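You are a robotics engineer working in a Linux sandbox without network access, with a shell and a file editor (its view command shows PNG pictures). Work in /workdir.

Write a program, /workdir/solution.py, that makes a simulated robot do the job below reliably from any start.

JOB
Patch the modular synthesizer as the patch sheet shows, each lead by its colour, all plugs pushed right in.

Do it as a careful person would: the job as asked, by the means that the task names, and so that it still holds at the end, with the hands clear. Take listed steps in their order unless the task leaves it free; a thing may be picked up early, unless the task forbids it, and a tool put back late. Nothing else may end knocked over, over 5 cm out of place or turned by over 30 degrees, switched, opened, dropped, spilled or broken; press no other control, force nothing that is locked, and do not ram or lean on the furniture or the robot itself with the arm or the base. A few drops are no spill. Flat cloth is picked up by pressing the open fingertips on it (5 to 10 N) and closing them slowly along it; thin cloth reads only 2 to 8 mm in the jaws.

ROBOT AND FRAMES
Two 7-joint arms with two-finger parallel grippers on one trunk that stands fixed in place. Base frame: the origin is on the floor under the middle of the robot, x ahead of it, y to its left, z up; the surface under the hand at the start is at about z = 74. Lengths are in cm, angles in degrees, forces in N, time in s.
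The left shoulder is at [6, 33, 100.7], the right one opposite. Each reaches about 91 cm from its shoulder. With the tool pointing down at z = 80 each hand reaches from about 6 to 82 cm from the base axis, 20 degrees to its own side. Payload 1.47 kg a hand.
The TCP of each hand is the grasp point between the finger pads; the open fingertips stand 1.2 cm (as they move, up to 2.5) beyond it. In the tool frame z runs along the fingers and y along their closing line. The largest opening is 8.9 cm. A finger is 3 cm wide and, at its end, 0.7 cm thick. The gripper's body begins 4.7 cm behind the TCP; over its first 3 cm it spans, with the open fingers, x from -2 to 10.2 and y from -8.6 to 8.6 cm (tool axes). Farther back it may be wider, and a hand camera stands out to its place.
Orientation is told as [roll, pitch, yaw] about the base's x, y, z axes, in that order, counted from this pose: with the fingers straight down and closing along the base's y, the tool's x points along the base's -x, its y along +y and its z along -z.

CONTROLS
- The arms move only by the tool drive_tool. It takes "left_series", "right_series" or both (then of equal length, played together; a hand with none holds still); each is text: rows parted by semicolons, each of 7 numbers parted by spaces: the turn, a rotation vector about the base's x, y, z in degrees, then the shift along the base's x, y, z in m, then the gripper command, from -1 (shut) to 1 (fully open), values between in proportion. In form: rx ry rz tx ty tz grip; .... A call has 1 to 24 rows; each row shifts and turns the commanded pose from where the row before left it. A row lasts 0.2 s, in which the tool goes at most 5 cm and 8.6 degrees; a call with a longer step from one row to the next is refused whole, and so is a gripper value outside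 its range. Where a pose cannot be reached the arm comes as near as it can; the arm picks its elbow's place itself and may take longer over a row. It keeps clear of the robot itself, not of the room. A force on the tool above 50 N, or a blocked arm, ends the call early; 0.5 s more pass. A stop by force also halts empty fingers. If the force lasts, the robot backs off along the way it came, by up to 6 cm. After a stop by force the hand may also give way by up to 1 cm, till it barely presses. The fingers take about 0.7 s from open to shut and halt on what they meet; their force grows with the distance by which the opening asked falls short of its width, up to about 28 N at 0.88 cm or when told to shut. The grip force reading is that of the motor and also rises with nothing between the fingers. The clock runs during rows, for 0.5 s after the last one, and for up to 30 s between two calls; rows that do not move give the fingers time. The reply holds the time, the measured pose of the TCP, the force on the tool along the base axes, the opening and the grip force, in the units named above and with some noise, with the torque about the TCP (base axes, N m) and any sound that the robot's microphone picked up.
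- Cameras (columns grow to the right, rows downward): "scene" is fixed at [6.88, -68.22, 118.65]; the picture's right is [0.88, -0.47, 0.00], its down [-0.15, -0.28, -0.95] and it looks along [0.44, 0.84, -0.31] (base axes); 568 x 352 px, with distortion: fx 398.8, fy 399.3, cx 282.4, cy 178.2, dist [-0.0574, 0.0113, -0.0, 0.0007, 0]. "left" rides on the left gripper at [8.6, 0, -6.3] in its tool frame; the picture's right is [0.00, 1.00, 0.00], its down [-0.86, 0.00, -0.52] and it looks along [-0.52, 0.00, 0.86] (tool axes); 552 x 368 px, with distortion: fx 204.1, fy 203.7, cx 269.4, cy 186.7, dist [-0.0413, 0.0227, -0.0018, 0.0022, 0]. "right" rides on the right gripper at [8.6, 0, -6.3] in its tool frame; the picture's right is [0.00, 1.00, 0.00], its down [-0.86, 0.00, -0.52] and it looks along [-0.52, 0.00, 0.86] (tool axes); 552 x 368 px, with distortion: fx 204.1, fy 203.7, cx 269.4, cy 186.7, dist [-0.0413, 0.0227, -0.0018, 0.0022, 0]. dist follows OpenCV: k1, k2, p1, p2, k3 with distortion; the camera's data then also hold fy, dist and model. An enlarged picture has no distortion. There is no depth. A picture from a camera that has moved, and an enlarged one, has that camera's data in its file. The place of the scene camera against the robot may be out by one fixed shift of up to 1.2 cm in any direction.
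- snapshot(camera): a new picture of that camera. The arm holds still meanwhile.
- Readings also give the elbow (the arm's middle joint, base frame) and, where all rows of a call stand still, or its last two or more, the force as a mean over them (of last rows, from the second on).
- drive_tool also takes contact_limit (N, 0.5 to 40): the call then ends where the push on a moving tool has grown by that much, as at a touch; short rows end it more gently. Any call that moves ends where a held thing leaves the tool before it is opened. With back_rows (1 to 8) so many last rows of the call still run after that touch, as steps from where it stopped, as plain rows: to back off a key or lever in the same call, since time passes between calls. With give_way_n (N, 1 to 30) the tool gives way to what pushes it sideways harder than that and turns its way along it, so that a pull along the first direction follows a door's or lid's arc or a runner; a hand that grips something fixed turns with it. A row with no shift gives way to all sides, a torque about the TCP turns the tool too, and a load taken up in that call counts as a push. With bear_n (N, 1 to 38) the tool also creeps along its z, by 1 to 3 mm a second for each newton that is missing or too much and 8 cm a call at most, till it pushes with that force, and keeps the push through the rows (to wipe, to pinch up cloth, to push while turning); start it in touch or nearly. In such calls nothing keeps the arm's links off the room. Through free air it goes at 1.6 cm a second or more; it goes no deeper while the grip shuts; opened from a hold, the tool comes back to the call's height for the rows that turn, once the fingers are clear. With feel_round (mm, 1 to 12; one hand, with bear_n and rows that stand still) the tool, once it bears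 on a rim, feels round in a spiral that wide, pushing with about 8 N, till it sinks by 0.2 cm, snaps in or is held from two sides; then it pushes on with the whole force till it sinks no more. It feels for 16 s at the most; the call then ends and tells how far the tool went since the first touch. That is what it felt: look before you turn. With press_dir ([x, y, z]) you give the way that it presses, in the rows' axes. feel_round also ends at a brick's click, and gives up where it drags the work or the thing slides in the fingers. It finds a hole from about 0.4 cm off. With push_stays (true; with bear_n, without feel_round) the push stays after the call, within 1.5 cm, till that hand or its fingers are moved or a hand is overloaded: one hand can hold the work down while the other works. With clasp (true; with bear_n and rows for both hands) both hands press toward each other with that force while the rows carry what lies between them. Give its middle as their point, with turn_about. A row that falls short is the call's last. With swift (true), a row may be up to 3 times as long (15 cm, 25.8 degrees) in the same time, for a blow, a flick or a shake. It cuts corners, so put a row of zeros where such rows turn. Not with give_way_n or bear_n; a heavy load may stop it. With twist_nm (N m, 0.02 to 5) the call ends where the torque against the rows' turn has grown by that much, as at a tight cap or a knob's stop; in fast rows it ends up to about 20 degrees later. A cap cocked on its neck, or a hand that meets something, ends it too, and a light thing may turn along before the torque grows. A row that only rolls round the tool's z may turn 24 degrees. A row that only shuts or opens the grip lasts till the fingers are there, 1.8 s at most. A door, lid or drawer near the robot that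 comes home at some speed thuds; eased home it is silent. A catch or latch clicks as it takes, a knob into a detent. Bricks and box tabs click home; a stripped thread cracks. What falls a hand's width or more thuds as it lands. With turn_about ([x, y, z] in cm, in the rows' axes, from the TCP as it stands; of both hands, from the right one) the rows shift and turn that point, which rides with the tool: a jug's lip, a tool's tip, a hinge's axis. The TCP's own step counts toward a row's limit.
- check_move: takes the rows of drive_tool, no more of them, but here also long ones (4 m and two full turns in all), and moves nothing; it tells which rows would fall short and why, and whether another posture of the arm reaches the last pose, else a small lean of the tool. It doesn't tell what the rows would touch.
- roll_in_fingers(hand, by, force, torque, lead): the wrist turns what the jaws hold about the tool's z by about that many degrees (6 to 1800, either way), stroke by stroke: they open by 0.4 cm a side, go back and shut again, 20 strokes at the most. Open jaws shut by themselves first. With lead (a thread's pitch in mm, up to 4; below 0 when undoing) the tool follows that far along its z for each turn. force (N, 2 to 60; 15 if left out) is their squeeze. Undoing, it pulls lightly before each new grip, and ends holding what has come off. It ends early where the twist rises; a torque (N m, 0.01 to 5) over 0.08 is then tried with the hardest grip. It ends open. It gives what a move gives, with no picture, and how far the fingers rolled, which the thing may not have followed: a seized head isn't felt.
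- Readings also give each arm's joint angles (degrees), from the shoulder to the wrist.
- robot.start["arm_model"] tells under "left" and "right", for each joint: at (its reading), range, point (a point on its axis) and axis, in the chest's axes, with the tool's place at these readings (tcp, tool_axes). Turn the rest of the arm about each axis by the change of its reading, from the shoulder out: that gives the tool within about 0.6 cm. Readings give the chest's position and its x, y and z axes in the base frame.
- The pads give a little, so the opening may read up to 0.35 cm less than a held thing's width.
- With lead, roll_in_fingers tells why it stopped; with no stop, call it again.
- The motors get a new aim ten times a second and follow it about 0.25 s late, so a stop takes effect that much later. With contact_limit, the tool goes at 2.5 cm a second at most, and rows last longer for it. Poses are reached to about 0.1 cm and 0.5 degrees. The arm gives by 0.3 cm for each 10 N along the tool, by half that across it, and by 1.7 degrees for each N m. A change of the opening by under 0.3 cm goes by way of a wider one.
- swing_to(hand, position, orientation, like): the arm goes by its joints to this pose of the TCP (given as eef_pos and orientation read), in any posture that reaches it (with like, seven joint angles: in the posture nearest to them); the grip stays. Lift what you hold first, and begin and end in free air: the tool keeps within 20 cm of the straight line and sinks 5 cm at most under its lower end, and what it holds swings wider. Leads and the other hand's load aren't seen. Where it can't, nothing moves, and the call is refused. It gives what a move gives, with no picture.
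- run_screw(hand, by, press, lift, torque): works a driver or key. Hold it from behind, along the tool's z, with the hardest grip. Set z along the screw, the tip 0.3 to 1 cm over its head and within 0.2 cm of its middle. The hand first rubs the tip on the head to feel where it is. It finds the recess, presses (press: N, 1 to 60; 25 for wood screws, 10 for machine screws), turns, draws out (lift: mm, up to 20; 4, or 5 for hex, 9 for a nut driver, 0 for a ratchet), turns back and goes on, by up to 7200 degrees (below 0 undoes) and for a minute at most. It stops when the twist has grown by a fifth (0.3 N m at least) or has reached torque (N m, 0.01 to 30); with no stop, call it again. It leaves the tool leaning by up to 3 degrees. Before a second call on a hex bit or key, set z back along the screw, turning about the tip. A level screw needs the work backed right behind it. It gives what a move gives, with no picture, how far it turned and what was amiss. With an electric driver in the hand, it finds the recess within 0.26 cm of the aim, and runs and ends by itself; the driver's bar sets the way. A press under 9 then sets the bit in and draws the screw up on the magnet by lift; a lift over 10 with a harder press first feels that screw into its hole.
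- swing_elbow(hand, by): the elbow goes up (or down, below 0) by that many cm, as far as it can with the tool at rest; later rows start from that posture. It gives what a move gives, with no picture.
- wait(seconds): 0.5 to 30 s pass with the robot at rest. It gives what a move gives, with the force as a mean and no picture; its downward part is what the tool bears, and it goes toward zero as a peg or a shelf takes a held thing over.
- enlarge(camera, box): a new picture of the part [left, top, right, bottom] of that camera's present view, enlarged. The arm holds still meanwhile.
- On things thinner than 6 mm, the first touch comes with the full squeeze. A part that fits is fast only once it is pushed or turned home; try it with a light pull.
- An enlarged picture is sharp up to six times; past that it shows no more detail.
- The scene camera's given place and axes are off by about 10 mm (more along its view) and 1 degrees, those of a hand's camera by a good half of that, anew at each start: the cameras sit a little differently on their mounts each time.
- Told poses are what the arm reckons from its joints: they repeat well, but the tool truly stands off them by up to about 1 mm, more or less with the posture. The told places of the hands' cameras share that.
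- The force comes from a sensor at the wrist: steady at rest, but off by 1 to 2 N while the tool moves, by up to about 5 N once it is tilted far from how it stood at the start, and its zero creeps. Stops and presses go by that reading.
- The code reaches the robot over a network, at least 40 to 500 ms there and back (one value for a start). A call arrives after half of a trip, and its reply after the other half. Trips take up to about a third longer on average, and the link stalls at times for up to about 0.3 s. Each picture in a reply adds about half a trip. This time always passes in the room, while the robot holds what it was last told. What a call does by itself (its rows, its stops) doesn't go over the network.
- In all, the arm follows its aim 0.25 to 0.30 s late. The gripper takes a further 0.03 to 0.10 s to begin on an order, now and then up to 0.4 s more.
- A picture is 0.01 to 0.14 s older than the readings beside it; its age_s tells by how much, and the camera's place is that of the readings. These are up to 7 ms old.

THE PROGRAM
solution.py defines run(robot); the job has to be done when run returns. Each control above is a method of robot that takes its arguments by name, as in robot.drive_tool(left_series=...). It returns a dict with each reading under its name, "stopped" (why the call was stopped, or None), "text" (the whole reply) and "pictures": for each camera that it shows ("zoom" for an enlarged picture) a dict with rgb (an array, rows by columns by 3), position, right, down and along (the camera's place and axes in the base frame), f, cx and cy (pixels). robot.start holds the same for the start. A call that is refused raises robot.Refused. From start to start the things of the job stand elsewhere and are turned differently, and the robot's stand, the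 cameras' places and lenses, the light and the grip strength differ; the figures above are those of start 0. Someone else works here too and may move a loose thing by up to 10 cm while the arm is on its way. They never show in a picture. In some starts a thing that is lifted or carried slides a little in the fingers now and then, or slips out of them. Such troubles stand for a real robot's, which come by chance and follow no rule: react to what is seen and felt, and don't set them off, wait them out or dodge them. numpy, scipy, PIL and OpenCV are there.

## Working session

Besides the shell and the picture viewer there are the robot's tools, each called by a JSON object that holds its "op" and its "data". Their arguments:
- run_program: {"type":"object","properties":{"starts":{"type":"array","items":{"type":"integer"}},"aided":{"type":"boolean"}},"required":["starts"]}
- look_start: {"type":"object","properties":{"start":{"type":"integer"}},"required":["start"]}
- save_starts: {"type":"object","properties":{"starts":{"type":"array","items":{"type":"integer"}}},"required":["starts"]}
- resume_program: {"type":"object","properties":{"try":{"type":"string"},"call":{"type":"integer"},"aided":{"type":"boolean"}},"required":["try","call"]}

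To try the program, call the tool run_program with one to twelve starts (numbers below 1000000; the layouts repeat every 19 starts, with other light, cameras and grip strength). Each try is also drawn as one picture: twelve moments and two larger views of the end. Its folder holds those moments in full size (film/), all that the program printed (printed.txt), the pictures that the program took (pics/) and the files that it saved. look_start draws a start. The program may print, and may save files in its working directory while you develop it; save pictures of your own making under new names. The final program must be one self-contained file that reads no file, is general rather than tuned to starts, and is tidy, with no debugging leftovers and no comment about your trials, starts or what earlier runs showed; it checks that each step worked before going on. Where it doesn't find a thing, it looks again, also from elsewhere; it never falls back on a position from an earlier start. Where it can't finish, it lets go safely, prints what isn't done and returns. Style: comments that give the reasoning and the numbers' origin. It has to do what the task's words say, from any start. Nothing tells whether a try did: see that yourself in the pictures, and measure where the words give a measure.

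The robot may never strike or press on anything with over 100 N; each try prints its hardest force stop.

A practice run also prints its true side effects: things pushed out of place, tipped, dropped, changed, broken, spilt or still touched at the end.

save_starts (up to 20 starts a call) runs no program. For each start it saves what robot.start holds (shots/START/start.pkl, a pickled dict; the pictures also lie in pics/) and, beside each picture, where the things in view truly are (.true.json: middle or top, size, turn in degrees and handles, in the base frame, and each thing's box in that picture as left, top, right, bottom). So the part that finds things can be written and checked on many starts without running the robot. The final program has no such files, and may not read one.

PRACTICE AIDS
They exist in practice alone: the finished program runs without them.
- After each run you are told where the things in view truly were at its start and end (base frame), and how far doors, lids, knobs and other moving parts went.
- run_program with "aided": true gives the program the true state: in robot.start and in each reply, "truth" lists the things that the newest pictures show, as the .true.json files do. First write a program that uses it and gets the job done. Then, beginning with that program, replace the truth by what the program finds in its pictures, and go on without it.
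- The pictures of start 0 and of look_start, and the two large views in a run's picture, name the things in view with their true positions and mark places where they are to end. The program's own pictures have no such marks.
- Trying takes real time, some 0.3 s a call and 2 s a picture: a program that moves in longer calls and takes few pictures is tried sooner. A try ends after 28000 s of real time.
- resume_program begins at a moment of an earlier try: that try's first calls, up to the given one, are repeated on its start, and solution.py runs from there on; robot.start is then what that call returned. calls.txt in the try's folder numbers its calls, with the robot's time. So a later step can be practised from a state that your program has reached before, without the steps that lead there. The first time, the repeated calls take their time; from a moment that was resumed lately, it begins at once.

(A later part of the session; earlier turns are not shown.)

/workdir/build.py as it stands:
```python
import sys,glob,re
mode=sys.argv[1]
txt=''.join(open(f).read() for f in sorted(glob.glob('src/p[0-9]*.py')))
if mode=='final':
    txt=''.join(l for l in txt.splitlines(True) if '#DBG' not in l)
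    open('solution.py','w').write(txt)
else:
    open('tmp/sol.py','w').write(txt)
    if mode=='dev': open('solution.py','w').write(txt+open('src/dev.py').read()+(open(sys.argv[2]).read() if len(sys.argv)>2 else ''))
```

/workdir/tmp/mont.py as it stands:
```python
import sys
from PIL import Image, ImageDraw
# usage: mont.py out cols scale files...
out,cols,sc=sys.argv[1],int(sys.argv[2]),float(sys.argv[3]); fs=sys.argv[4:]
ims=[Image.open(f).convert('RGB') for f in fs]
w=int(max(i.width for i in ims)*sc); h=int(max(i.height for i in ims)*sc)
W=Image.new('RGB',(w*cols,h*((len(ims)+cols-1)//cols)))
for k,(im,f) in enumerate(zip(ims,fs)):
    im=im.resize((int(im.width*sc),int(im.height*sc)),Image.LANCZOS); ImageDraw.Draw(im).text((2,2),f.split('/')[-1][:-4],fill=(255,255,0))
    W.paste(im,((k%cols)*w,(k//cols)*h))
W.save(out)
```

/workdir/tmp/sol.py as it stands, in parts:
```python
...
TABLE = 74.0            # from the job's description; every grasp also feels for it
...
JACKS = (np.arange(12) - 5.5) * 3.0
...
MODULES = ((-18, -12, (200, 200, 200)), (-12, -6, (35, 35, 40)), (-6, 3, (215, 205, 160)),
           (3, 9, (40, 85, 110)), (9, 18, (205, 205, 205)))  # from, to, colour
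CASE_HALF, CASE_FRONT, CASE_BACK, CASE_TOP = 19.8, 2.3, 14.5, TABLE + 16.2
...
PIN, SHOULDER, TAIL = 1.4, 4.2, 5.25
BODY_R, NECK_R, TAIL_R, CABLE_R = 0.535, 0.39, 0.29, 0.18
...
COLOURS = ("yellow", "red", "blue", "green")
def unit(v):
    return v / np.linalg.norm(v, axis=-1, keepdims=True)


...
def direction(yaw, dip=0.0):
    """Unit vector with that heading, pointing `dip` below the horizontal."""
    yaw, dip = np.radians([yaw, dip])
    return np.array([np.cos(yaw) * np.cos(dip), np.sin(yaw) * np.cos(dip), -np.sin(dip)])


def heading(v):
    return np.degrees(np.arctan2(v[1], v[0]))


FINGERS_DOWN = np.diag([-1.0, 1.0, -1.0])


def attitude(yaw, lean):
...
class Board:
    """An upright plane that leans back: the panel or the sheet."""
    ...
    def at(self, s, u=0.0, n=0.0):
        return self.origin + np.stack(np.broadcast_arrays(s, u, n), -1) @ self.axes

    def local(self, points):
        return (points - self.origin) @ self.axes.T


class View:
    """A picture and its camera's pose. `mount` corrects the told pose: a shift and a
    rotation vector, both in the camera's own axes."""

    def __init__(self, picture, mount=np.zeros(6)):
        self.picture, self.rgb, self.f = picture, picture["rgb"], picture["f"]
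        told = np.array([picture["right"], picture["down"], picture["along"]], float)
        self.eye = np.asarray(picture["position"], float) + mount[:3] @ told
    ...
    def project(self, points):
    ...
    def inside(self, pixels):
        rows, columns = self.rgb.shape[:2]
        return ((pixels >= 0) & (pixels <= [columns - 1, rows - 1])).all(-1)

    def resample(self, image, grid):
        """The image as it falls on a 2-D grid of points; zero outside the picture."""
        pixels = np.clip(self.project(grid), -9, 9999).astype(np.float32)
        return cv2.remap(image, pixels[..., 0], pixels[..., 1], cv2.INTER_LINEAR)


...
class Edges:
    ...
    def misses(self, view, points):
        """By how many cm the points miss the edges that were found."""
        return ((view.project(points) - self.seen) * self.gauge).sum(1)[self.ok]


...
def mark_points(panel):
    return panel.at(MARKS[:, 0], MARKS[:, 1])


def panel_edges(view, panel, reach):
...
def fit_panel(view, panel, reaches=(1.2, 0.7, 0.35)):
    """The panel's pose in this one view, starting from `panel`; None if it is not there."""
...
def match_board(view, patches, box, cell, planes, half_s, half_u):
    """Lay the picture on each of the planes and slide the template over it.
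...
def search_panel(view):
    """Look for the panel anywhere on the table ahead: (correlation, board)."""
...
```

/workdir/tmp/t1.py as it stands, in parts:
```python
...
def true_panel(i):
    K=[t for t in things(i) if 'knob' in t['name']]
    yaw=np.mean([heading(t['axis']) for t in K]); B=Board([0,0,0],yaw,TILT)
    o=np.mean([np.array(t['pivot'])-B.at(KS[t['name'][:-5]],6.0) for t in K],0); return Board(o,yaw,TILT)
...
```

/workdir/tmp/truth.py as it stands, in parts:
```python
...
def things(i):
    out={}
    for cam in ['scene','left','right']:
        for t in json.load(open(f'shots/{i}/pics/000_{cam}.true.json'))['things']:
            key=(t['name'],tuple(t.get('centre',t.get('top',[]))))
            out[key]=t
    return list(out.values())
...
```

View /workdir/runs/007_start0/film.png

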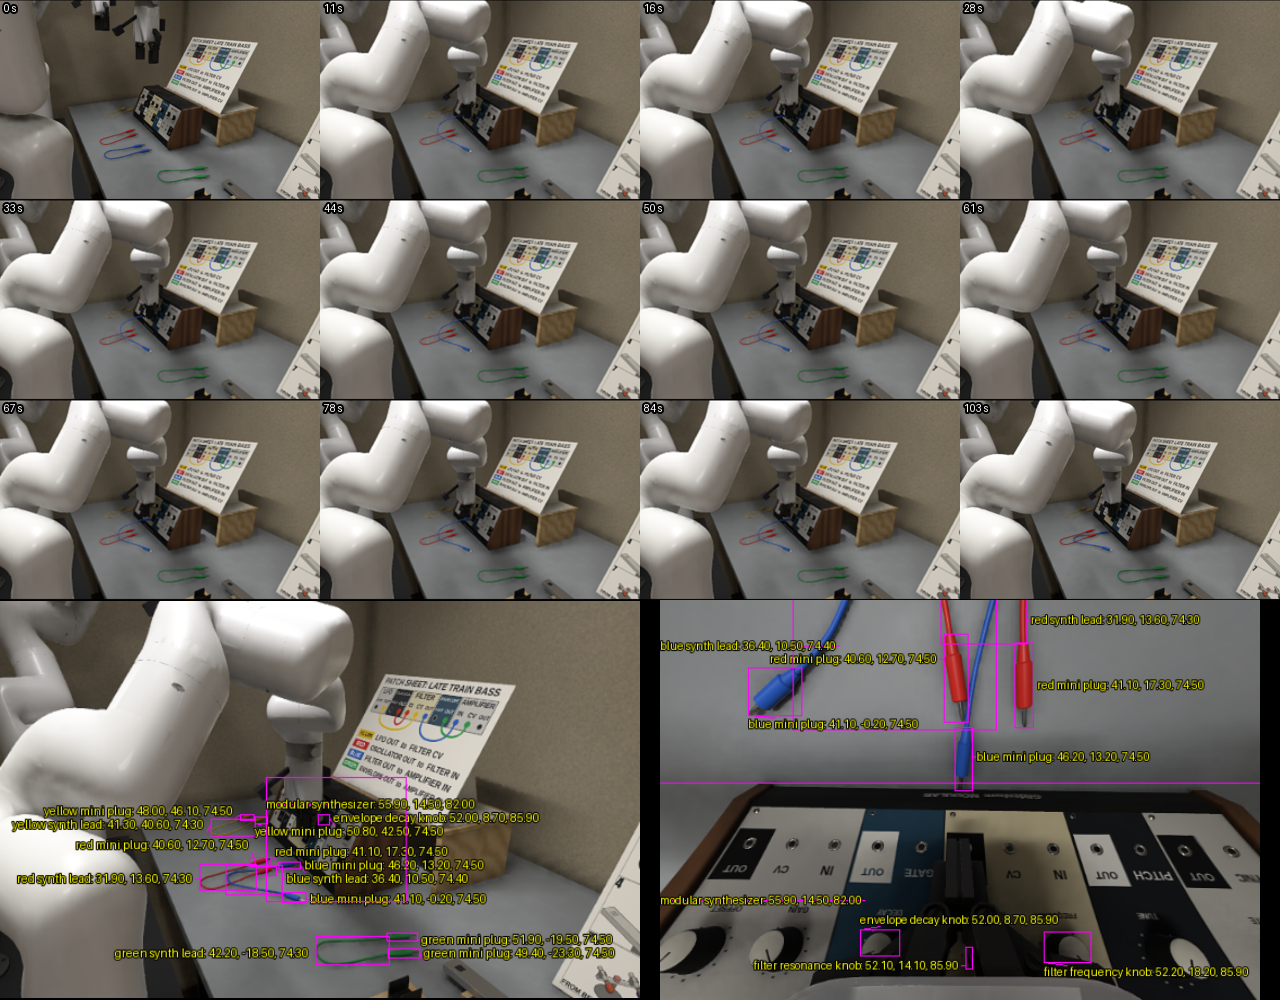

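```bash
cd /workdir; python3 tmp/mont.py tmp/m.png 3 1.1 runs/006_start0/pics/0{03,15,16,30,37,44,45,49,53}_zoom.png; python3 - <<'E'
import pickle
d=pickle.load(open('/workdir/shots/0/start.pkl','rb'))
for h in ('left','right'):
    m=d['arm_model'][h]
    for k,v in m.items(): print(h,k,v)
print(d.keys())
E
```

```text
left at [68.16, -39.15, -25.03, 109.54, -16.28, 106.31, -136.48]
left range [[-175.0, 175.0], [-116.0, 118.0], [-175.0, 175.0], [-3.0, 181.0], [-175.0, 175.0], [-95.0, 178.0], [-175.0, 175.0]]
left point [[6.0, 33.0, 0.0], [6.0, 33.0, 0.0], [-0.88, 50.17, 22.72], [2.55, 47.57, 25.73], [26.34, 27.88, 42.45], [26.34, 27.88, 42.45], [31.85, 22.67, 32.74]]
left axis [[0.0, 0.0, -1.0], [0.9282, 0.372, 0.0], [0.2348, -0.586, -0.7755], [0.719, 0.6416, -0.2671], [-0.695, 0.6624, -0.2797], [0.6895, 0.7243, 0.0021], [-0.0007, -0.0023, 1.0]]
left slides [False, False, False, False, False, False, False]
left tcp [31.86, 22.7, 17.76]
left tool_axes [[-1.0, 0.0012, -0.0007], [0.0012, 1.0, 0.0023], [0.0007, 0.0023, -1.0]]
right at [37.74, -6.97, 3.63, 103.51, 0.46, 83.46, -138.73]
right range [[-175.0, 175.0], [-116.0, 118.0], [-175.0, 175.0], [-3.0, 181.0], [-175.0, 175.0], [-95.0, 178.0], [-175.0, 175.0]]
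right point [[6.0, -33.0, 0.0], [6.0, -33.0, 0.0], [3.19, -35.18, 29.08], [7.1, -31.73, 29.72], [33.29, -8.65, 33.51], [33.29, -8.65, 33.51], [38.99, -3.63, 23.81]]
right axis [[0.0, 0.0, 1.0], [-0.6121, 0.7908, 0.0], [-0.0959, -0.0743, 0.9926], [-0.6606, 0.7507, -0.0077], [0.7464, 0.6556, -0.1141], [-0.6599, 0.7513, 0.0004], [-0.0004, 0.0001, -1.0]]
right slides [False, False, False, False, False, False, False]
right tcp [38.99, -3.63, 8.83]
right tool_axes [[-1.0, -0.0004, 0.0004], [-0.0004, 1.0, 0.0001], [-0.0004, 0.0001, -1.0]]
dict_keys(['stopped', 'text', 'clock', 'left_eef_pos', 'left_orientation', 'left_wrist_force', 'left_wrist_torque', 'left_opening', 'left_finger_force', 'left_joint angles', 'left_elbow', 'right_eef_pos', 'right_orientation', 'right_wrist_force', 'right_wrist_torque', 'right_opening', 'right_finger_force', 'right_joint angles', 'right_elbow', 'chest position', 'chest axes', 'pictures', 'arm_model'])
```

View /workdir/tmp/m.png

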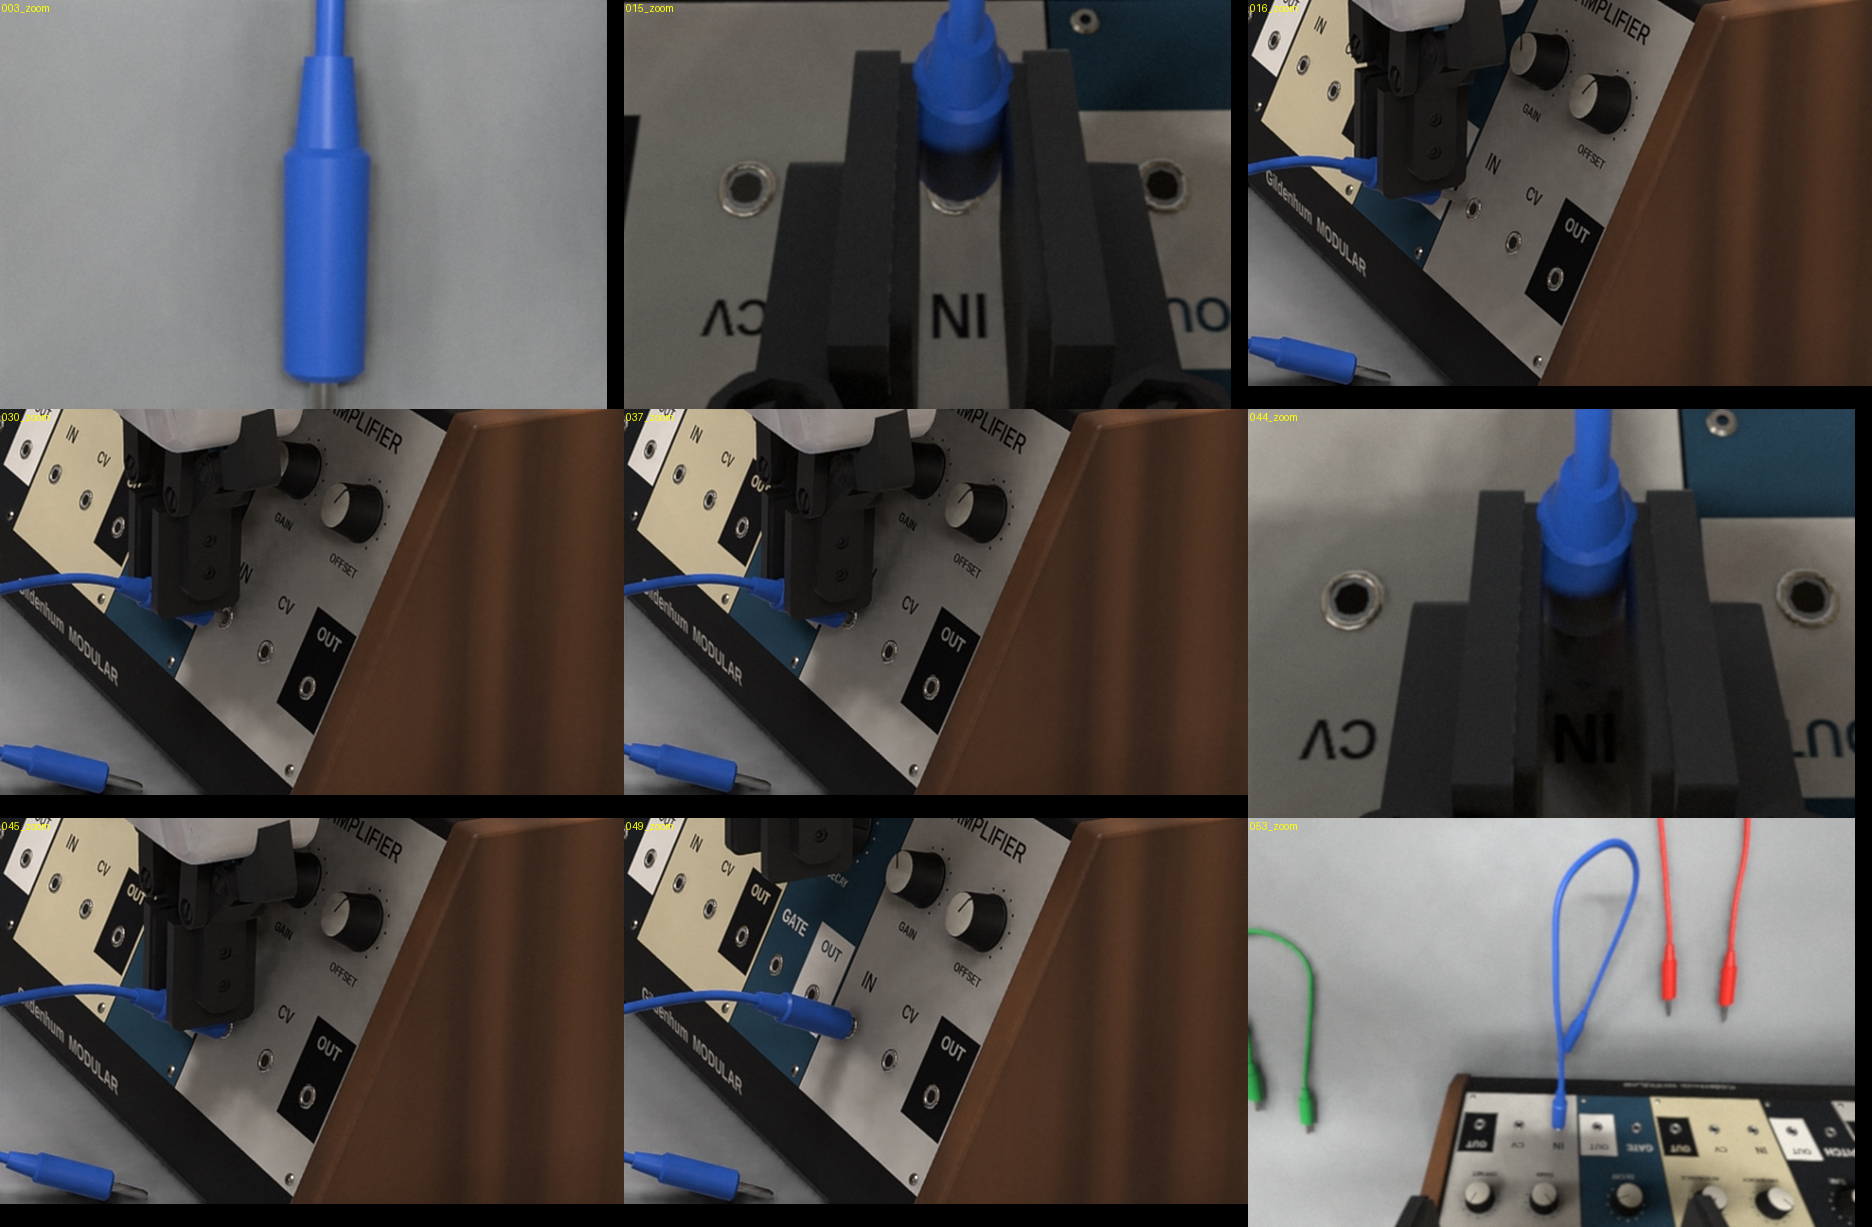

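```bash
cd /workdir; python3 - <<'E'
import re
s=open('src/p1_geometry.py').read()
s=s.replace('''    yaw, dip = np.radians([yaw, dip])
    return np.array([np.cos(yaw) * np.cos(dip), np.sin(yaw) * np.cos(dip), -np.sin(dip)])''','''    yaw, dip = np.broadcast_arrays(np.radians(yaw), np.radians(dip))
    return np.stack([np.cos(yaw) * np.cos(dip), np.sin(yaw) * np.cos(dip), -np.sin(dip)], -1)''')
s=s.replace('''def heading(v):
    return np.degrees(np.arctan2(v[1], v[0]))
''','''def heading(v):
    return np.degrees(np.arctan2(v[1], v[0]))


def wrapped(angle):
    return (angle + 180) % 360 - 180
''')
s=s.replace('''        return (points - self.origin) @ self.axes.T

''','''        return (points - self.origin) @ self.axes.T

    def over_table(self, s, out, height=0.0):
        """The point `out` in front of the origin and `height` over the table."""
        return np.r_[(self.origin + s * self.right - out * self.ahead)[:2], TABLE + height]

    def out(self, points):
        return (self.origin - points) @ self.ahead

''')
open('src/p1_geometry.py','w').write(s)
E
cat > src/p3_sheet.py <<'E'


# ---------------------------------------------------------------------------- sheet and wall

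def tint(rgb, colour):
    """How clearly each pixel has a lead's colour, from 0 to 1. The lower bounds lie above
    what wood, the wall and the cream and teal modules give, the upper below the leads."""
    r, g, b = np.moveaxis(np.asarray(rgb, np.float32), -1, 0)
    excess, low, high = {"yellow": (np.minimum(g, 2.5 * g - r) - b - 2 * np.maximum(g - r, 0), 0.25, 0.55),
                         "red": (r - np.maximum(g, b), 0.3, 0.65),
                         "blue": (b - np.maximum(r, g), 0.12, 0.42),
                         "green": (g - np.maximum(r, b), 0.08, 0.38)}[colour]
    share = excess / (np.maximum(np.maximum(r, g), b) + 10)      # + 10 keeps dark grain out
    return np.clip((share - low) / (high - low), 0, 1)


# The sheet is A3 and leans back by 30 degrees on a riser behind the synthesizer. It draws
# the panel 1.08 times as wide; its origin is the middle of the drawn row of jacks.
SHEET_TILT, SHEET_SCALE, SHEET_Z = 30.0, 1.08, TABLE + 32.4
LEGEND_S, LEGEND_ROWS = (-19.3, -12.6), (-7.7, -10.5, -13.4, -16.2)


def search_sheet(view, panel):
    """Where the sheet stands: (correlation, board). The template has no patch in it."""
    patches = [(-99, 99, -99, 99, (120, 110, 95)), (-21.1, 21.1, -20.7, 9.3, (230, 225, 215)),
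               (-19.3, 18.6, 6.7, 8.3, (150,) * 3)]
    patches += [(SHEET_SCALE * a + 0.15, SHEET_SCALE * b - 0.15, -1.5, 5.7, 0.8 * np.array(colour) + 20)
                for a, b, colour in MODULES]
    patches += [(*LEGEND_S, u - 1, u + 1, (120,) * 3) for u in LEGEND_ROWS]
    box = (-23, 23, -18, 11)
    planes = [Board(panel.over_table(0, -behind, SHEET_Z - TABLE), yaw, SHEET_TILT)
              for behind in range(14, 48, 2) for yaw in range(-16, 17, 4)]
    _, rough = match_board(view, patches, box, 0.8, planes, 20, 8)
    planes = [Board(rough.origin + d * unit(rough.origin - view.eye), rough.yaw + a, SHEET_TILT)
              for d in np.arange(-6, 6.1, 1.0) for a in range(-4, 5)]
    return match_board(view, patches, box, 0.35, planes, 2, 2)


def read_sheet(view, sheet):
    """{colour: its two jacks} in the legend's order, or None unless all of it is legible."""
    def spots(s, u, half_s, half_u):
        return view.resample(view.rgb, sheet.at(*np.meshgrid(s + np.linspace(-half_s, half_s, 7),
                                                             u + np.linspace(-half_u, half_u, 7))))

    paper = np.percentile(spots(0, -5.8, 19, 0.3).reshape(-1, 3), 70, axis=0) + 1.0

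    def colour_at(*where):
        rgb = spots(*where) * (200 / paper)       # takes out the camera's colour cast
        strengths = [np.percentile(tint(rgb, colour), 85) for colour in COLOURS]
        return COLOURS[np.argmax(strengths)] if max(strengths) > 0.6 else None

    dots = [colour_at(SHEET_SCALE * s, 0.0, 0.6, 0.5) for s in JACKS]
    legend = [colour_at(np.mean(LEGEND_S), u, 3.0, 0.7) for u in LEGEND_ROWS]
    patch = {colour: [j for j, dot in enumerate(dots) if dot == colour] for colour in legend if colour}
    complete = len(patch) == len(LEGEND_ROWS) and all(len(jacks) == 2 for jacks in patch.values())
    return patch if complete else None


def find_wall(view, panel):
    """The y at which the grey table meets the beige wall on the left, or None."""
    x, y = panel.origin[0] + np.arange(-16, 2, 0.5), np.arange(panel.origin[1] + 24, 90, 0.25)
    grid = np.stack([*np.meshgrid(x, y), np.full((len(y), len(x)), TABLE)], -1)
    rgb = np.median(view.resample(view.rgb, grid), axis=1) + 1.0
    seen = view.inside(view.project(grid)).all(1)
    warmth = np.log(rgb[:, 0] / rgb[:, 2])[seen]
    steps = [np.median(warmth[k:k + 12]) - np.median(warmth[k - 12:k]) + warmth[k:k + 3].mean()
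             - warmth[k - 3:k].mean() for k in range(12, len(warmth) - 12)]
    return y[seen][12 + np.argmax(steps)] if steps and max(steps) > 0.2 else None
E
cat > src/p4_plugs.py <<'E'


# ---------------------------------------------------------------------------- plugs

MIDDLE = (PIN + SHOULDER) / 2


class Plug:
    """A plug by the middle of its body and the way its pin points."""

    def __init__(self, middle, yaw, dip, score=1.0):
        self.middle, self.yaw, self.dip, self.score = np.array(middle, float), wrapped(yaw), dip, score
        self.axis = direction(yaw, dip)
        self.tip = self.middle + MIDDLE * self.axis


def resting_height(dip):
    """How high the middle is when the plug lies on the table, on its body or its pin."""
    sine, cosine = np.sin(np.radians(dip)), np.cos(np.radians(dip))
    return TABLE + np.maximum(BODY_R * cosine + (MIDDLE - PIN) * np.abs(sine), 0.175 + MIDDLE * sine)


def plug_outline():
    """Points of a plug's silhouette, as rows of: distance behind the tip, offset to the side,
    offset along the rim that bulges forward, and the outward normal (side, forward)."""
    rows = []
    for sign in (-1, 1):
        rows += [(d, sign * BODY_R, 0, sign, 0) for d in np.linspace(PIN + 0.2, SHOULDER - 0.2, 7)]
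        rows += [(d, sign * np.interp(d, [SHOULDER, TAIL], [NECK_R, TAIL_R]), 0, sign, 0)
                 for d in np.linspace(SHOULDER + 0.35, TAIL - 0.1, 4)]
        rows += [(TAIL + d, sign * CABLE_R, 0, sign, 0) for d in (0.3, 0.6)]
        for angle in np.radians([8, 24, 40]):
            s, c = np.sin(angle), np.cos(angle)
            rows.append((PIN, sign * 0.5 * s, 0.5 * c, sign * 0.4 * s, c))
        rows.append((SHOULDER - 0.05, sign * 0.47, -0.25, sign * 0.6, -0.8))
    return np.array(rows, float)


OUTLINE = plug_outline()


def outline_scores(view, image, middles, axes, margin):
    """For each pose, how much more `image` holds just inside the silhouette than just outside."""
    sight = unit(middles - view.eye)
    side = unit(np.cross(axes, sight))
    forward, rim = np.cross(sight, side), np.cross(side, axes)
    rim *= np.sign((rim * forward).sum(1))[:, None]
    behind, aside, bulge, normal_side, normal_forward = (c[:, None] for c in OUTLINE.T)
    on_axis = middles[:, None] + (MIDDLE - behind) * axes[:, None]
    points = on_axis + aside * side[:, None] + bulge * rim[:, None]
    normal = normal_side * side[:, None] + normal_forward * forward[:, None]
    depth = np.minimum(margin, np.where(bulge == 0, np.abs(aside), margin))
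    return (view.resample(image, points - depth * normal)
            - view.resample(image, points + margin * normal)).mean(1)


def climb(score, x, spread, rounds=12):
    """Cross-entropy search for the peak of score(rows) near x: (place, height)."""
    random, covariance = np.random.default_rng(0), np.diag(np.square(spread, dtype=float))
    for _ in range(rounds):
        rows = random.multivariate_normal(x, covariance, 300, check_valid="ignore")
        best = rows[np.argsort(score(rows))[-30:]]
        covariance = 0.3 * covariance + (best - x).T @ (best - x) / len(best) * 0.7
        x = best.mean(0)
    return x, score(x[None])[0]


def find_plugs(view, colour, panel, seated=()):
    """The loose plugs of a colour in one view, best first, taken to rest on the table."""
    image = tint(view.rgb, colour)
    for jack in seated:         # plugs in their jacks would pass for plugs farther off
        ends = view.project(panel.at(JACKS[jack], 0, np.array([0, TAIL - PIN])))
        width = 1.5 * view.f / np.linalg.norm(panel.at(JACKS[jack]) - view.eye)
        cv2.line(image, *map(tuple, np.clip(ends, -999, 9999).astype(int).tolist()), 0, int(width) + 1)
    x, y = np.meshgrid(np.arange(12, panel.origin[0] + 14, 0.2), np.arange(-55, 66, 0.2))
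    grid = np.stack([x, y, np.full(x.shape, TABLE + BODY_R)], -1)
    thick = cv2.GaussianBlur(view.resample(image, grid), (0, 0), 1.8)     # fades a bare cable
    thick[(np.abs(panel.local(grid)[..., 0]) < CASE_HALF + 0.3) & (panel.out(grid) < CASE_FRONT)] = 0
    thick[cv2.GaussianBlur(thick, (0, 0), 7) > 0.5] = 0                  # too wide for a plug

    def score(rows):
        middles = np.c_[rows[:, :2], resting_height(rows[:, 3])]
        return (outline_scores(view, image, middles, direction(rows[:, 2], rows[:, 3]), 0.25)
                - 0.002 * np.abs(rows[:, 3]))

    plugs = []
    for _ in range(8):
        peak = np.unravel_index(thick.argmax(), thick.shape)
        if thick[peak] < 0.35:
            break
        thick[np.linalg.norm(grid - grid[peak], axis=-1) < 1.5] = 0
        tries = np.array([[*(grid[peak] + d * direction(yaw))[:2], yaw, 0]
                          for yaw in range(0, 360, 8) for d in np.arange(-1.2, 1.3, 0.3)])
        row, height = climb(score, tries[score(tries).argmax()], [0.3, 0.3, 6, 6], 6)
        plugs.append(Plug([*row[:2], resting_height(row[3])], row[2], row[3], height))
    kept = []
    for plug in sorted(plugs, key=lambda p: -p.score):
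        # The same plug is found again reversed or shifted along its axis.
        distinct = all(np.linalg.norm(plug.middle - p.middle) > 3.2
                       or np.linalg.norm(np.cross(plug.middle - p.middle, p.axis)) > 0.9 for p in kept)
        if plug.score > 0.45 and distinct:
            kept.append(plug)
    return kept


def fit_plug(views, colour, plug):
    """A plug's full pose from close views, which need not show it resting on the table."""
    images = [cv2.GaussianBlur(tint(view.rgb, colour), (0, 0), 1.5) for view in views]

    def score(rows, margin):
        over = rows[:, 2] - resting_height(rows[:, 4])
        seen = [outline_scores(view, image, rows[:, :3], direction(rows[:, 3], rows[:, 4]), margin)
                for view, image in zip(views, images)]
        return np.mean(seen, 0) - 0.5 * np.maximum(-over - 0.15, 0)

    row = np.r_[plug.middle, plug.yaw, plug.dip]
    row, _ = climb(lambda rows: score(rows, 0.3), row, [0.6, 0.6, 0.6, 7, 10])
    row, height = climb(lambda rows: score(rows, 0.08), row, [0.15, 0.15, 0.1, 2, 4])
    return Plug(row[:3], row[3], row[4], height)
E
python3 build.py lib
cat > tmp/t2.py <<'E'
import sys,time,pickle; sys.path.insert(0,'tmp')
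from sol import *; from truth import things; from t1 import true_panel
def mount_for(p,T):
    v=View(p); sc,b=search_panel(v); f=fit_panel(v,b); e=panel_edges(v,f,0.3)
    r=least_squares(lambda m: np.r_[e.misses(View(p,m),mark_points(T))/0.05,m/1.0],np.zeros(6),loss='soft_l1'); return r.x
if __name__=='__main__':
  for i in range(19):
    d=pickle.load(open(f'shots/{i}/start.pkl','rb')); T=true_panel(i); P=d['pictures']
    t=time.time(); v=View(P['scene']); sc,S=search_sheet(v,T); pa=read_sheet(v,S)
    print(i,f'{sc:.2f}',T.local(S.origin).round(1),round(-T.out(S.origin),1),S.yaw-0,pa=={'yellow':[1,5],'red':[3,4],'blue':[6,9],'green':[8,10]} or pa,round(time.time()-t,1),'wall',find_wall(View(P['left']),T),find_wall(View(P['left'],mount_for(P['left'],T)),T),find_wall(View(P['right']),T))
    for c in COLOURS:
        tr=[x for x in things(i) if x['name']==c+' mini plug']; s='    '+c[0]
        for cam in('left','right'):
            t=time.time(); pl=find_plugs(View(P[cam]),c,T); s+=' |'
            for p in pl:
                x=min(tr,key=lambda x:np.linalg.norm(x['centre']-p.middle)); s+=f" {p.score:.2f}/{np.linalg.norm(x['centre']-p.middle):.1f}/{wrapped(p.yaw-x['yaw']-90):.0f}/{p.dip:.0f}"
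        print(s,round(time.time()-t,2))
E
python3 tmp/t2.py
```

```text
0 0.80 [  4.5  32.8 -10.5] 22.9 -2 None 0.6 wall 64.67584876941257 63.92584876941257 41.67584876941257
    y | 0.64/0.8/4/18 0.61/1.3/6/32 | 0.84/1.5/15/16 0.79/1.4/14/16 0.12
    r | 0.81/1.1/-7/24 0.79/1.0/-5/25 0.73/52.6/118/-7 | 0.71/1.0/10/20 0.68/0.8/7/17 0.18
    b | 0.85/0.5/-1/1 0.84/0.5/-2/1 | 0.73/0.7/-0/2 0.71/0.6/-0/2 0.1
    g | 0.83/0.6/-4/5 0.83/0.6/-1/2 | 0.69/1.2/-7/20 0.64/1.0/-4/17 0.12
1 0.82 [ -3.1  36.5 -16.4] 29.8 -1 None 0.6 wall 57.23808601926102 58.73808601926102 32.73808601926102
    y | 0.63/1.9/4/21 0.60/1.8/-1/20 | 0.89/1.2/10/11 0.88/1.2/8/11 0.19
    r | 0.76/1.4/5/18 0.72/1.3/2/8 | 0.74/1.3/-24/-23 0.73/1.3/-25/-21 0.18
    b | 0.84/1.5/-13/15 0.83/1.4/-11/16 | 0.72/1.6/4/28 0.70/1.5/1/26 0.12
    g | 0.98/1.6/-3/1 0.96/1.7/-2/0 | 0.89/1.1/-0/1 0.89/1.0/-0/1 0.1
2 0.77 [  2.2  35.9 -15.7] 28.9 0 None 0.6 wall 47.97845502582625 48.97845502582625 29.728455025826246
    y | 0.60/1.2/12/18 0.58/1.0/9/11 | 0.63/1.4/2/0 0.61/1.4/2/-0 0.16
    r | 0.86/0.8/-1/2 0.85/0.8/-6/14 | 0.94/1.2/4/4 0.92/1.2/4/8 0.66/13.1/-177/-1 0.64/14.9/81/40 0.46/52.1/-75/20 0.21
    b | 0.80/0.7/-8/17 0.78/0.7/-10/16 | 0.82/1.6/7/19 0.79/1.6/5/17 0.11
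    g | 0.96/0.9/-3/1 0.95/0.7/-6/10 | 0.89/1.4/0/17 0.88/1.4/3/15 0.12
3 0.80 [  7.2  36.5 -15.5] 29.0 -1 None 0.6 wall 49.66902857791305 48.91902857791305 None
    y | 0.66/1.2/-0/3 0.64/1.2/-2/1 | 0.88/1.1/17/13 0.86/1.0/16/13 0.16
    r | 0.74/1.3/0/0 0.73/1.3/-1/0 | 0.95/0.7/3/2 0.94/0.7/9/13 0.21
    b | 0.70/1.6/-4/1 0.70/1.6/-1/-0 | 0.80/1.0/2/23 0.76/1.2/-1/27 0.13
    g | 0.89/1.6/-2/1 0.84/1.6/-5/3 | 0.86/0.6/-0/-0 0.85/0.6/-2/6 0.13
4 0.77 [ -6.   36.3 -17.5] 30.7 0 True 0.6 wall 55.576309042360094 53.576309042360094 26.326309042360094
    y | 0.74/1.5/-0/6 0.70/1.5/0/14 | 0.82/2.2/13/14 0.79/2.3/12/16 0.14
    r | 0.85/1.3/-4/15 0.85/1.3/-5/13 | 0.89/1.8/4/13 0.87/1.9/3/18 0.48/58.1/100/-17 0.46/59.1/75/-14 0.21
    b | 0.81/1.1/-4/11 0.80/1.1/-3/12 | 0.74/1.8/9/24 0.73/1.7/6/23 0.12
    g | 0.98/0.7/-1/0 0.96/0.7/1/-1 0.57/13.3/145/-19 | 0.90/0.9/-1/7 0.88/1.0/-1/3 0.17
5 0.78 [ -1.5  38.  -16.9] 30.9 -1 None 0.6 wall 47.35344158013238 48.85344158013238 None
    y | 0.50/0.8/-0/2 0.50/0.9/-2/0 | 0.61/1.8/3/0 0.60/2.1/1/-0 0.11
    r | 0.72/1.6/-11/34 0.71/1.4/-7/33 | 0.88/1.6/6/14 0.88/1.5/6/17 0.47/56.6/-79/23 0.45/56.6/91/-16 0.2
    b | 0.73/1.4/-12/27 0.71/1.0/-6/22 | 0.71/1.3/9/22 0.71/1.2/8/25 0.14
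    g | 0.90/1.0/-3/3 0.86/1.2/-6/8 | 0.89/0.2/-1/-1 0.85/0.3/-0/1 0.16
6 0.82 [ -5.8  36.5 -13.2] 26.9 2 None 0.6 wall 53.02654449984212 54.27654449984212 35.52654449984212
    y | | 0.52/0.4/0/0 0.48/0.5/-2/0 0.12
    r | 0.71/1.4/1/31 0.69/1.3/5/29 | 0.74/0.5/0/-1 0.72/0.5/1/-0 0.18
    b | 0.74/1.0/-7/9 0.73/1.0/-11/13 | 0.82/1.0/-0/8 0.77/1.1/1/21 0.1
    g | 0.82/1.2/-9/8 0.74/1.1/-15/15 | 0.80/1.5/-2/7 0.73/1.5/-2/1 0.12
7 0.81 [ -3.2  37.2 -13.1] 27.1 0 None 0.6 wall 63.88496252307846 64.13496252307846 None
    y | 0.62/0.1/-0/1 0.59/0.1/-0/0 | 0.61/0.4/0/0 0.58/0.5/1/0 0.16
    r | 0.81/0.6/-1/17 0.80/0.4/-0/10 | 0.69/0.6/-0/-0 0.64/0.5/0/-0 0.2
    b | 0.82/0.6/-13/15 0.76/0.4/-3/2 | 0.61/0.6/-2/-0 0.60/0.6/0/-0 0.11
    g | 0.90/0.6/-25/14 0.87/0.6/-8/4 | 0.78/0.9/-7/15 0.77/0.9/-4/10 0.15
8 0.74 [  0.6  35.1 -14.1] 27.1 -1 True 0.6 wall 57.93472905718926 58.93472905718926 35.93472905718926
    y | 0.66/1.4/2/14 0.63/1.5/4/13 | 0.84/2.2/13/11 0.81/2.1/12/11 0.16
    r | 0.80/1.2/5/18 0.79/1.1/-1/0 | 0.76/1.2/1/0 0.72/1.3/2/0 0.47/63.0/-35/20 0.45/61.1/159/-19 0.2
    b | 0.84/1.5/-7/13 0.83/1.5/-7/11 | 0.79/1.5/5/19 0.78/1.4/7/15 0.13
    g | 0.92/2.3/-2/-1 0.89/2.2/-2/-0 | 0.88/1.2/-1/8 0.87/1.1/-0/6 0.13
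9 0.73 [  4.9  32.8 -14.8] 26.8 -3 None 0.6 wall 64.58849126715695 64.08849126715695 None
    y | 0.74/1.3/1/19 0.73/1.6/-2/26 | 0.95/0.6/4/3 0.93/0.6/5/4 0.19
    r | 0.80/1.6/-2/27 0.78/1.3/-0/5 | 0.92/0.8/13/15 0.92/0.8/13/16 0.18
    b | 0.89/1.3/-2/1 0.89/1.3/-2/2 | 0.85/0.2/1/0 0.84/0.1/1/0 0.69/13.2/-63/-39 0.67/13.2/110/37 0.64/12.2/174/0 0.18
    g | 0.93/1.4/-3/2 0.90/1.3/-1/-0 0.49/13.8/127/-18 | 0.86/0.2/-1/1 0.83/0.3/-0/1 0.12
10 0.78 [ -3.2  37.  -13.7] 27.6 0 None 0.6 wall 60.44906449987299 58.69906449987299 None
    y | 0.70/0.6/-2/18 0.68/0.4/2/7 | 0.78/0.4/14/13 0.75/0.5/14/15 0.15
    r | 0.83/0.7/-12/18 0.80/0.6/-7/15 | 0.84/0.9/10/22 0.81/1.0/8/24 0.48/51.1/-80/20 0.2
    b | 0.73/0.9/-13/14 0.72/0.8/-12/15 | 0.72/1.1/6/27 0.70/1.1/3/22 0.16
    g | 0.88/1.5/-2/0 0.87/1.7/-4/1 0.49/13.7/98/-18 | 0.82/1.4/-7/21 0.81/1.2/-5/11 0.16
11 0.82 [ -0.7  35.8 -15.2] 28.4 -1 None 0.6 wall 48.378808444243205 48.878808444243205 48.628808444243205
    y | 0.54/2.2/-2/30 0.53/2.4/-6/38 | 0.61/0.7/5/13 0.56/0.5/4/10 0.15
    r | 0.72/1.8/-1/33 0.72/1.8/2/31 | 0.62/0.5/0/0 0.61/0.5/1/1 0.2
    b | 0.71/1.4/-9/21 0.68/1.4/-11/20 | 0.54/1.2/3/33 0.53/1.1/6/31 0.06
    g | 0.82/1.4/-8/11 0.78/1.6/-11/13 | 0.72/0.8/-4/19 0.72/0.6/-2/15 0.15
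12 0.83 [  0.4  37.3 -15.1] 29.0 0 None 0.6 wall 59.49164470020337 58.99164470020337 None
    y | 0.58/0.3/-0/1 0.57/0.3/-1/0 | 0.57/0.8/2/0 0.56/0.8/3/0 0.13
    r | 0.74/0.8/-7/18 0.69/0.6/-2/0 | 0.89/1.1/3/15 0.89/1.1/4/13 0.48/62.5/60/-16 0.19
    b | 0.80/0.6/-3/0 0.80/0.6/-2/0 | 0.85/0.9/-0/3 0.84/0.8/-0/4 0.12
    g | 0.82/1.3/-24/15 0.80/1.3/-21/14 | 0.76/0.9/-6/12 0.75/1.0/-9/14 0.15
13 0.83 [  4.5  36.1 -16.6] 29.9 -2 None 0.6 wall 48.644349342095204 48.894349342095204 None
    y | | 0.78/1.4/-21/-17 0.70/1.3/-31/-23 0.1
    r | 0.63/0.6/-0/-0 0.62/0.5/1/-1 0.51/13.6/60/-50 0.45/13.0/-154/6 | 0.97/0.9/1/0 0.94/0.8/1/1 0.17
    b | 0.65/0.5/-1/-0 0.63/0.5/1/-1 | 0.91/0.8/0/0 0.87/0.8/1/0 0.13
    g | 0.88/0.6/-4/5 0.84/0.6/-2/2 | 0.89/0.5/-1/0 0.86/0.7/-0/2 0.14
14 0.81 [  1.3  35.6 -14. ] 27.3 -1 None 0.6 wall 49.12698561635689 48.87698561635689 None
    y | 0.76/1.1/-1/16 0.73/1.4/-3/22 | 0.86/1.1/3/2 0.83/0.9/3/8 0.15
    r | 0.86/1.4/-5/12 0.86/1.4/-5/17 | 0.84/0.7/5/11 0.83/0.8/1/1 0.2
    b | 0.61/1.3/-1/-0 0.60/1.4/-1/-0 | 0.72/0.7/-0/18 0.68/0.9/-3/24 0.15
    g | 0.98/1.5/0/1 0.98/1.5/-1/0 0.56/10.1/-180/0 | 0.87/0.5/0/1 0.87/0.6/1/1 0.15
15 0.80 [  2.1  33.  -10. ] 22.5 0 None 0.5 wall 54.7228215761678 53.9728215761678 None
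    y | 0.54/0.7/7/14 0.51/0.8/1/1 | 0.67/1.8/11/6 0.65/1.5/3/1 0.16
    r | 0.76/0.7/1/9 0.72/0.7/2/14 | 0.82/0.9/1/-0 0.79/1.1/2/-0 0.48/61.7/119/-21 0.47/61.8/-45/18 0.18
    b | 0.75/0.8/-7/17 0.74/0.9/-6/18 | 0.72/0.5/1/1 0.69/0.5/1/2 0.12
    g | 0.73/0.9/22/-23 0.71/0.6/4/-5 | 0.86/0.4/0/1 0.82/0.4/-0/1 0.13
16 0.75 [ -5.6  34.5 -14.4] 27.2 1 True 0.5 wall 53.5 53.5 None
    y | 0.65/0.8/8/19 0.64/0.6/3/4 | 0.67/0.6/1/-0 0.67/0.5/2/-0 0.14
    r | 0.75/1.0/-3/26 0.74/1.2/2/32 | 0.72/0.3/1/0 0.71/0.3/1/-0 0.45/57.1/-59/23 0.17
    b | 0.77/0.8/-6/19 0.76/0.7/-7/16 | 0.69/0.1/1/0 0.69/0.1/1/0 0.11
    g | 0.95/0.4/-2/0 0.92/0.5/-2/1 | 0.85/0.4/-1/0 0.82/0.4/-1/0 0.13
17 0.76 [ -3.5  34.7 -14.7] 27.5 1 None 0.5 wall 49.23998664051869 48.48998664051869 None
    y | 0.55/0.5/-0/0 0.49/0.5/1/1 | 0.49/0.6/-0/0 0.48/0.7/-0/0 0.1
    r | 0.81/0.5/-1/-0 0.80/0.5/-0/-0 | 0.75/13.1/-97/-24 0.65/0.5/0/-1 0.61/0.4/0/-1 0.15
    b | 0.74/0.6/-8/16 0.70/0.7/-8/18 | 0.55/0.5/-0/0 0.54/0.5/-0/0 0.08
    g | 0.97/0.1/-2/0 0.95/0.0/-1/0 | 0.76/0.6/-2/11 0.71/0.5/-1/8 0.12
18 0.79 [ -1.2  34.  -13. ] 25.8 0 None 0.5 wall 59.494349342095205 58.494349342095205 None
    y | | 0.58/1.1/2/-0 0.56/1.1/-0/-1 0.13
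    r | 0.75/1.7/-11/35 0.70/1.5/-11/26 0.54/49.8/123/-7 | 0.86/1.2/1/0 0.86/1.1/0/1 0.45/51.8/90/-19 0.17
    b | 0.74/1.3/-5/14 0.73/1.5/-8/19 | 0.73/1.3/3/19 0.71/1.0/0/1 0.11
    g | 0.77/1.6/-18/14 0.76/1.6/-17/15 | 0.84/1.0/1/1 0.83/1.1/-1/1 0.14
```

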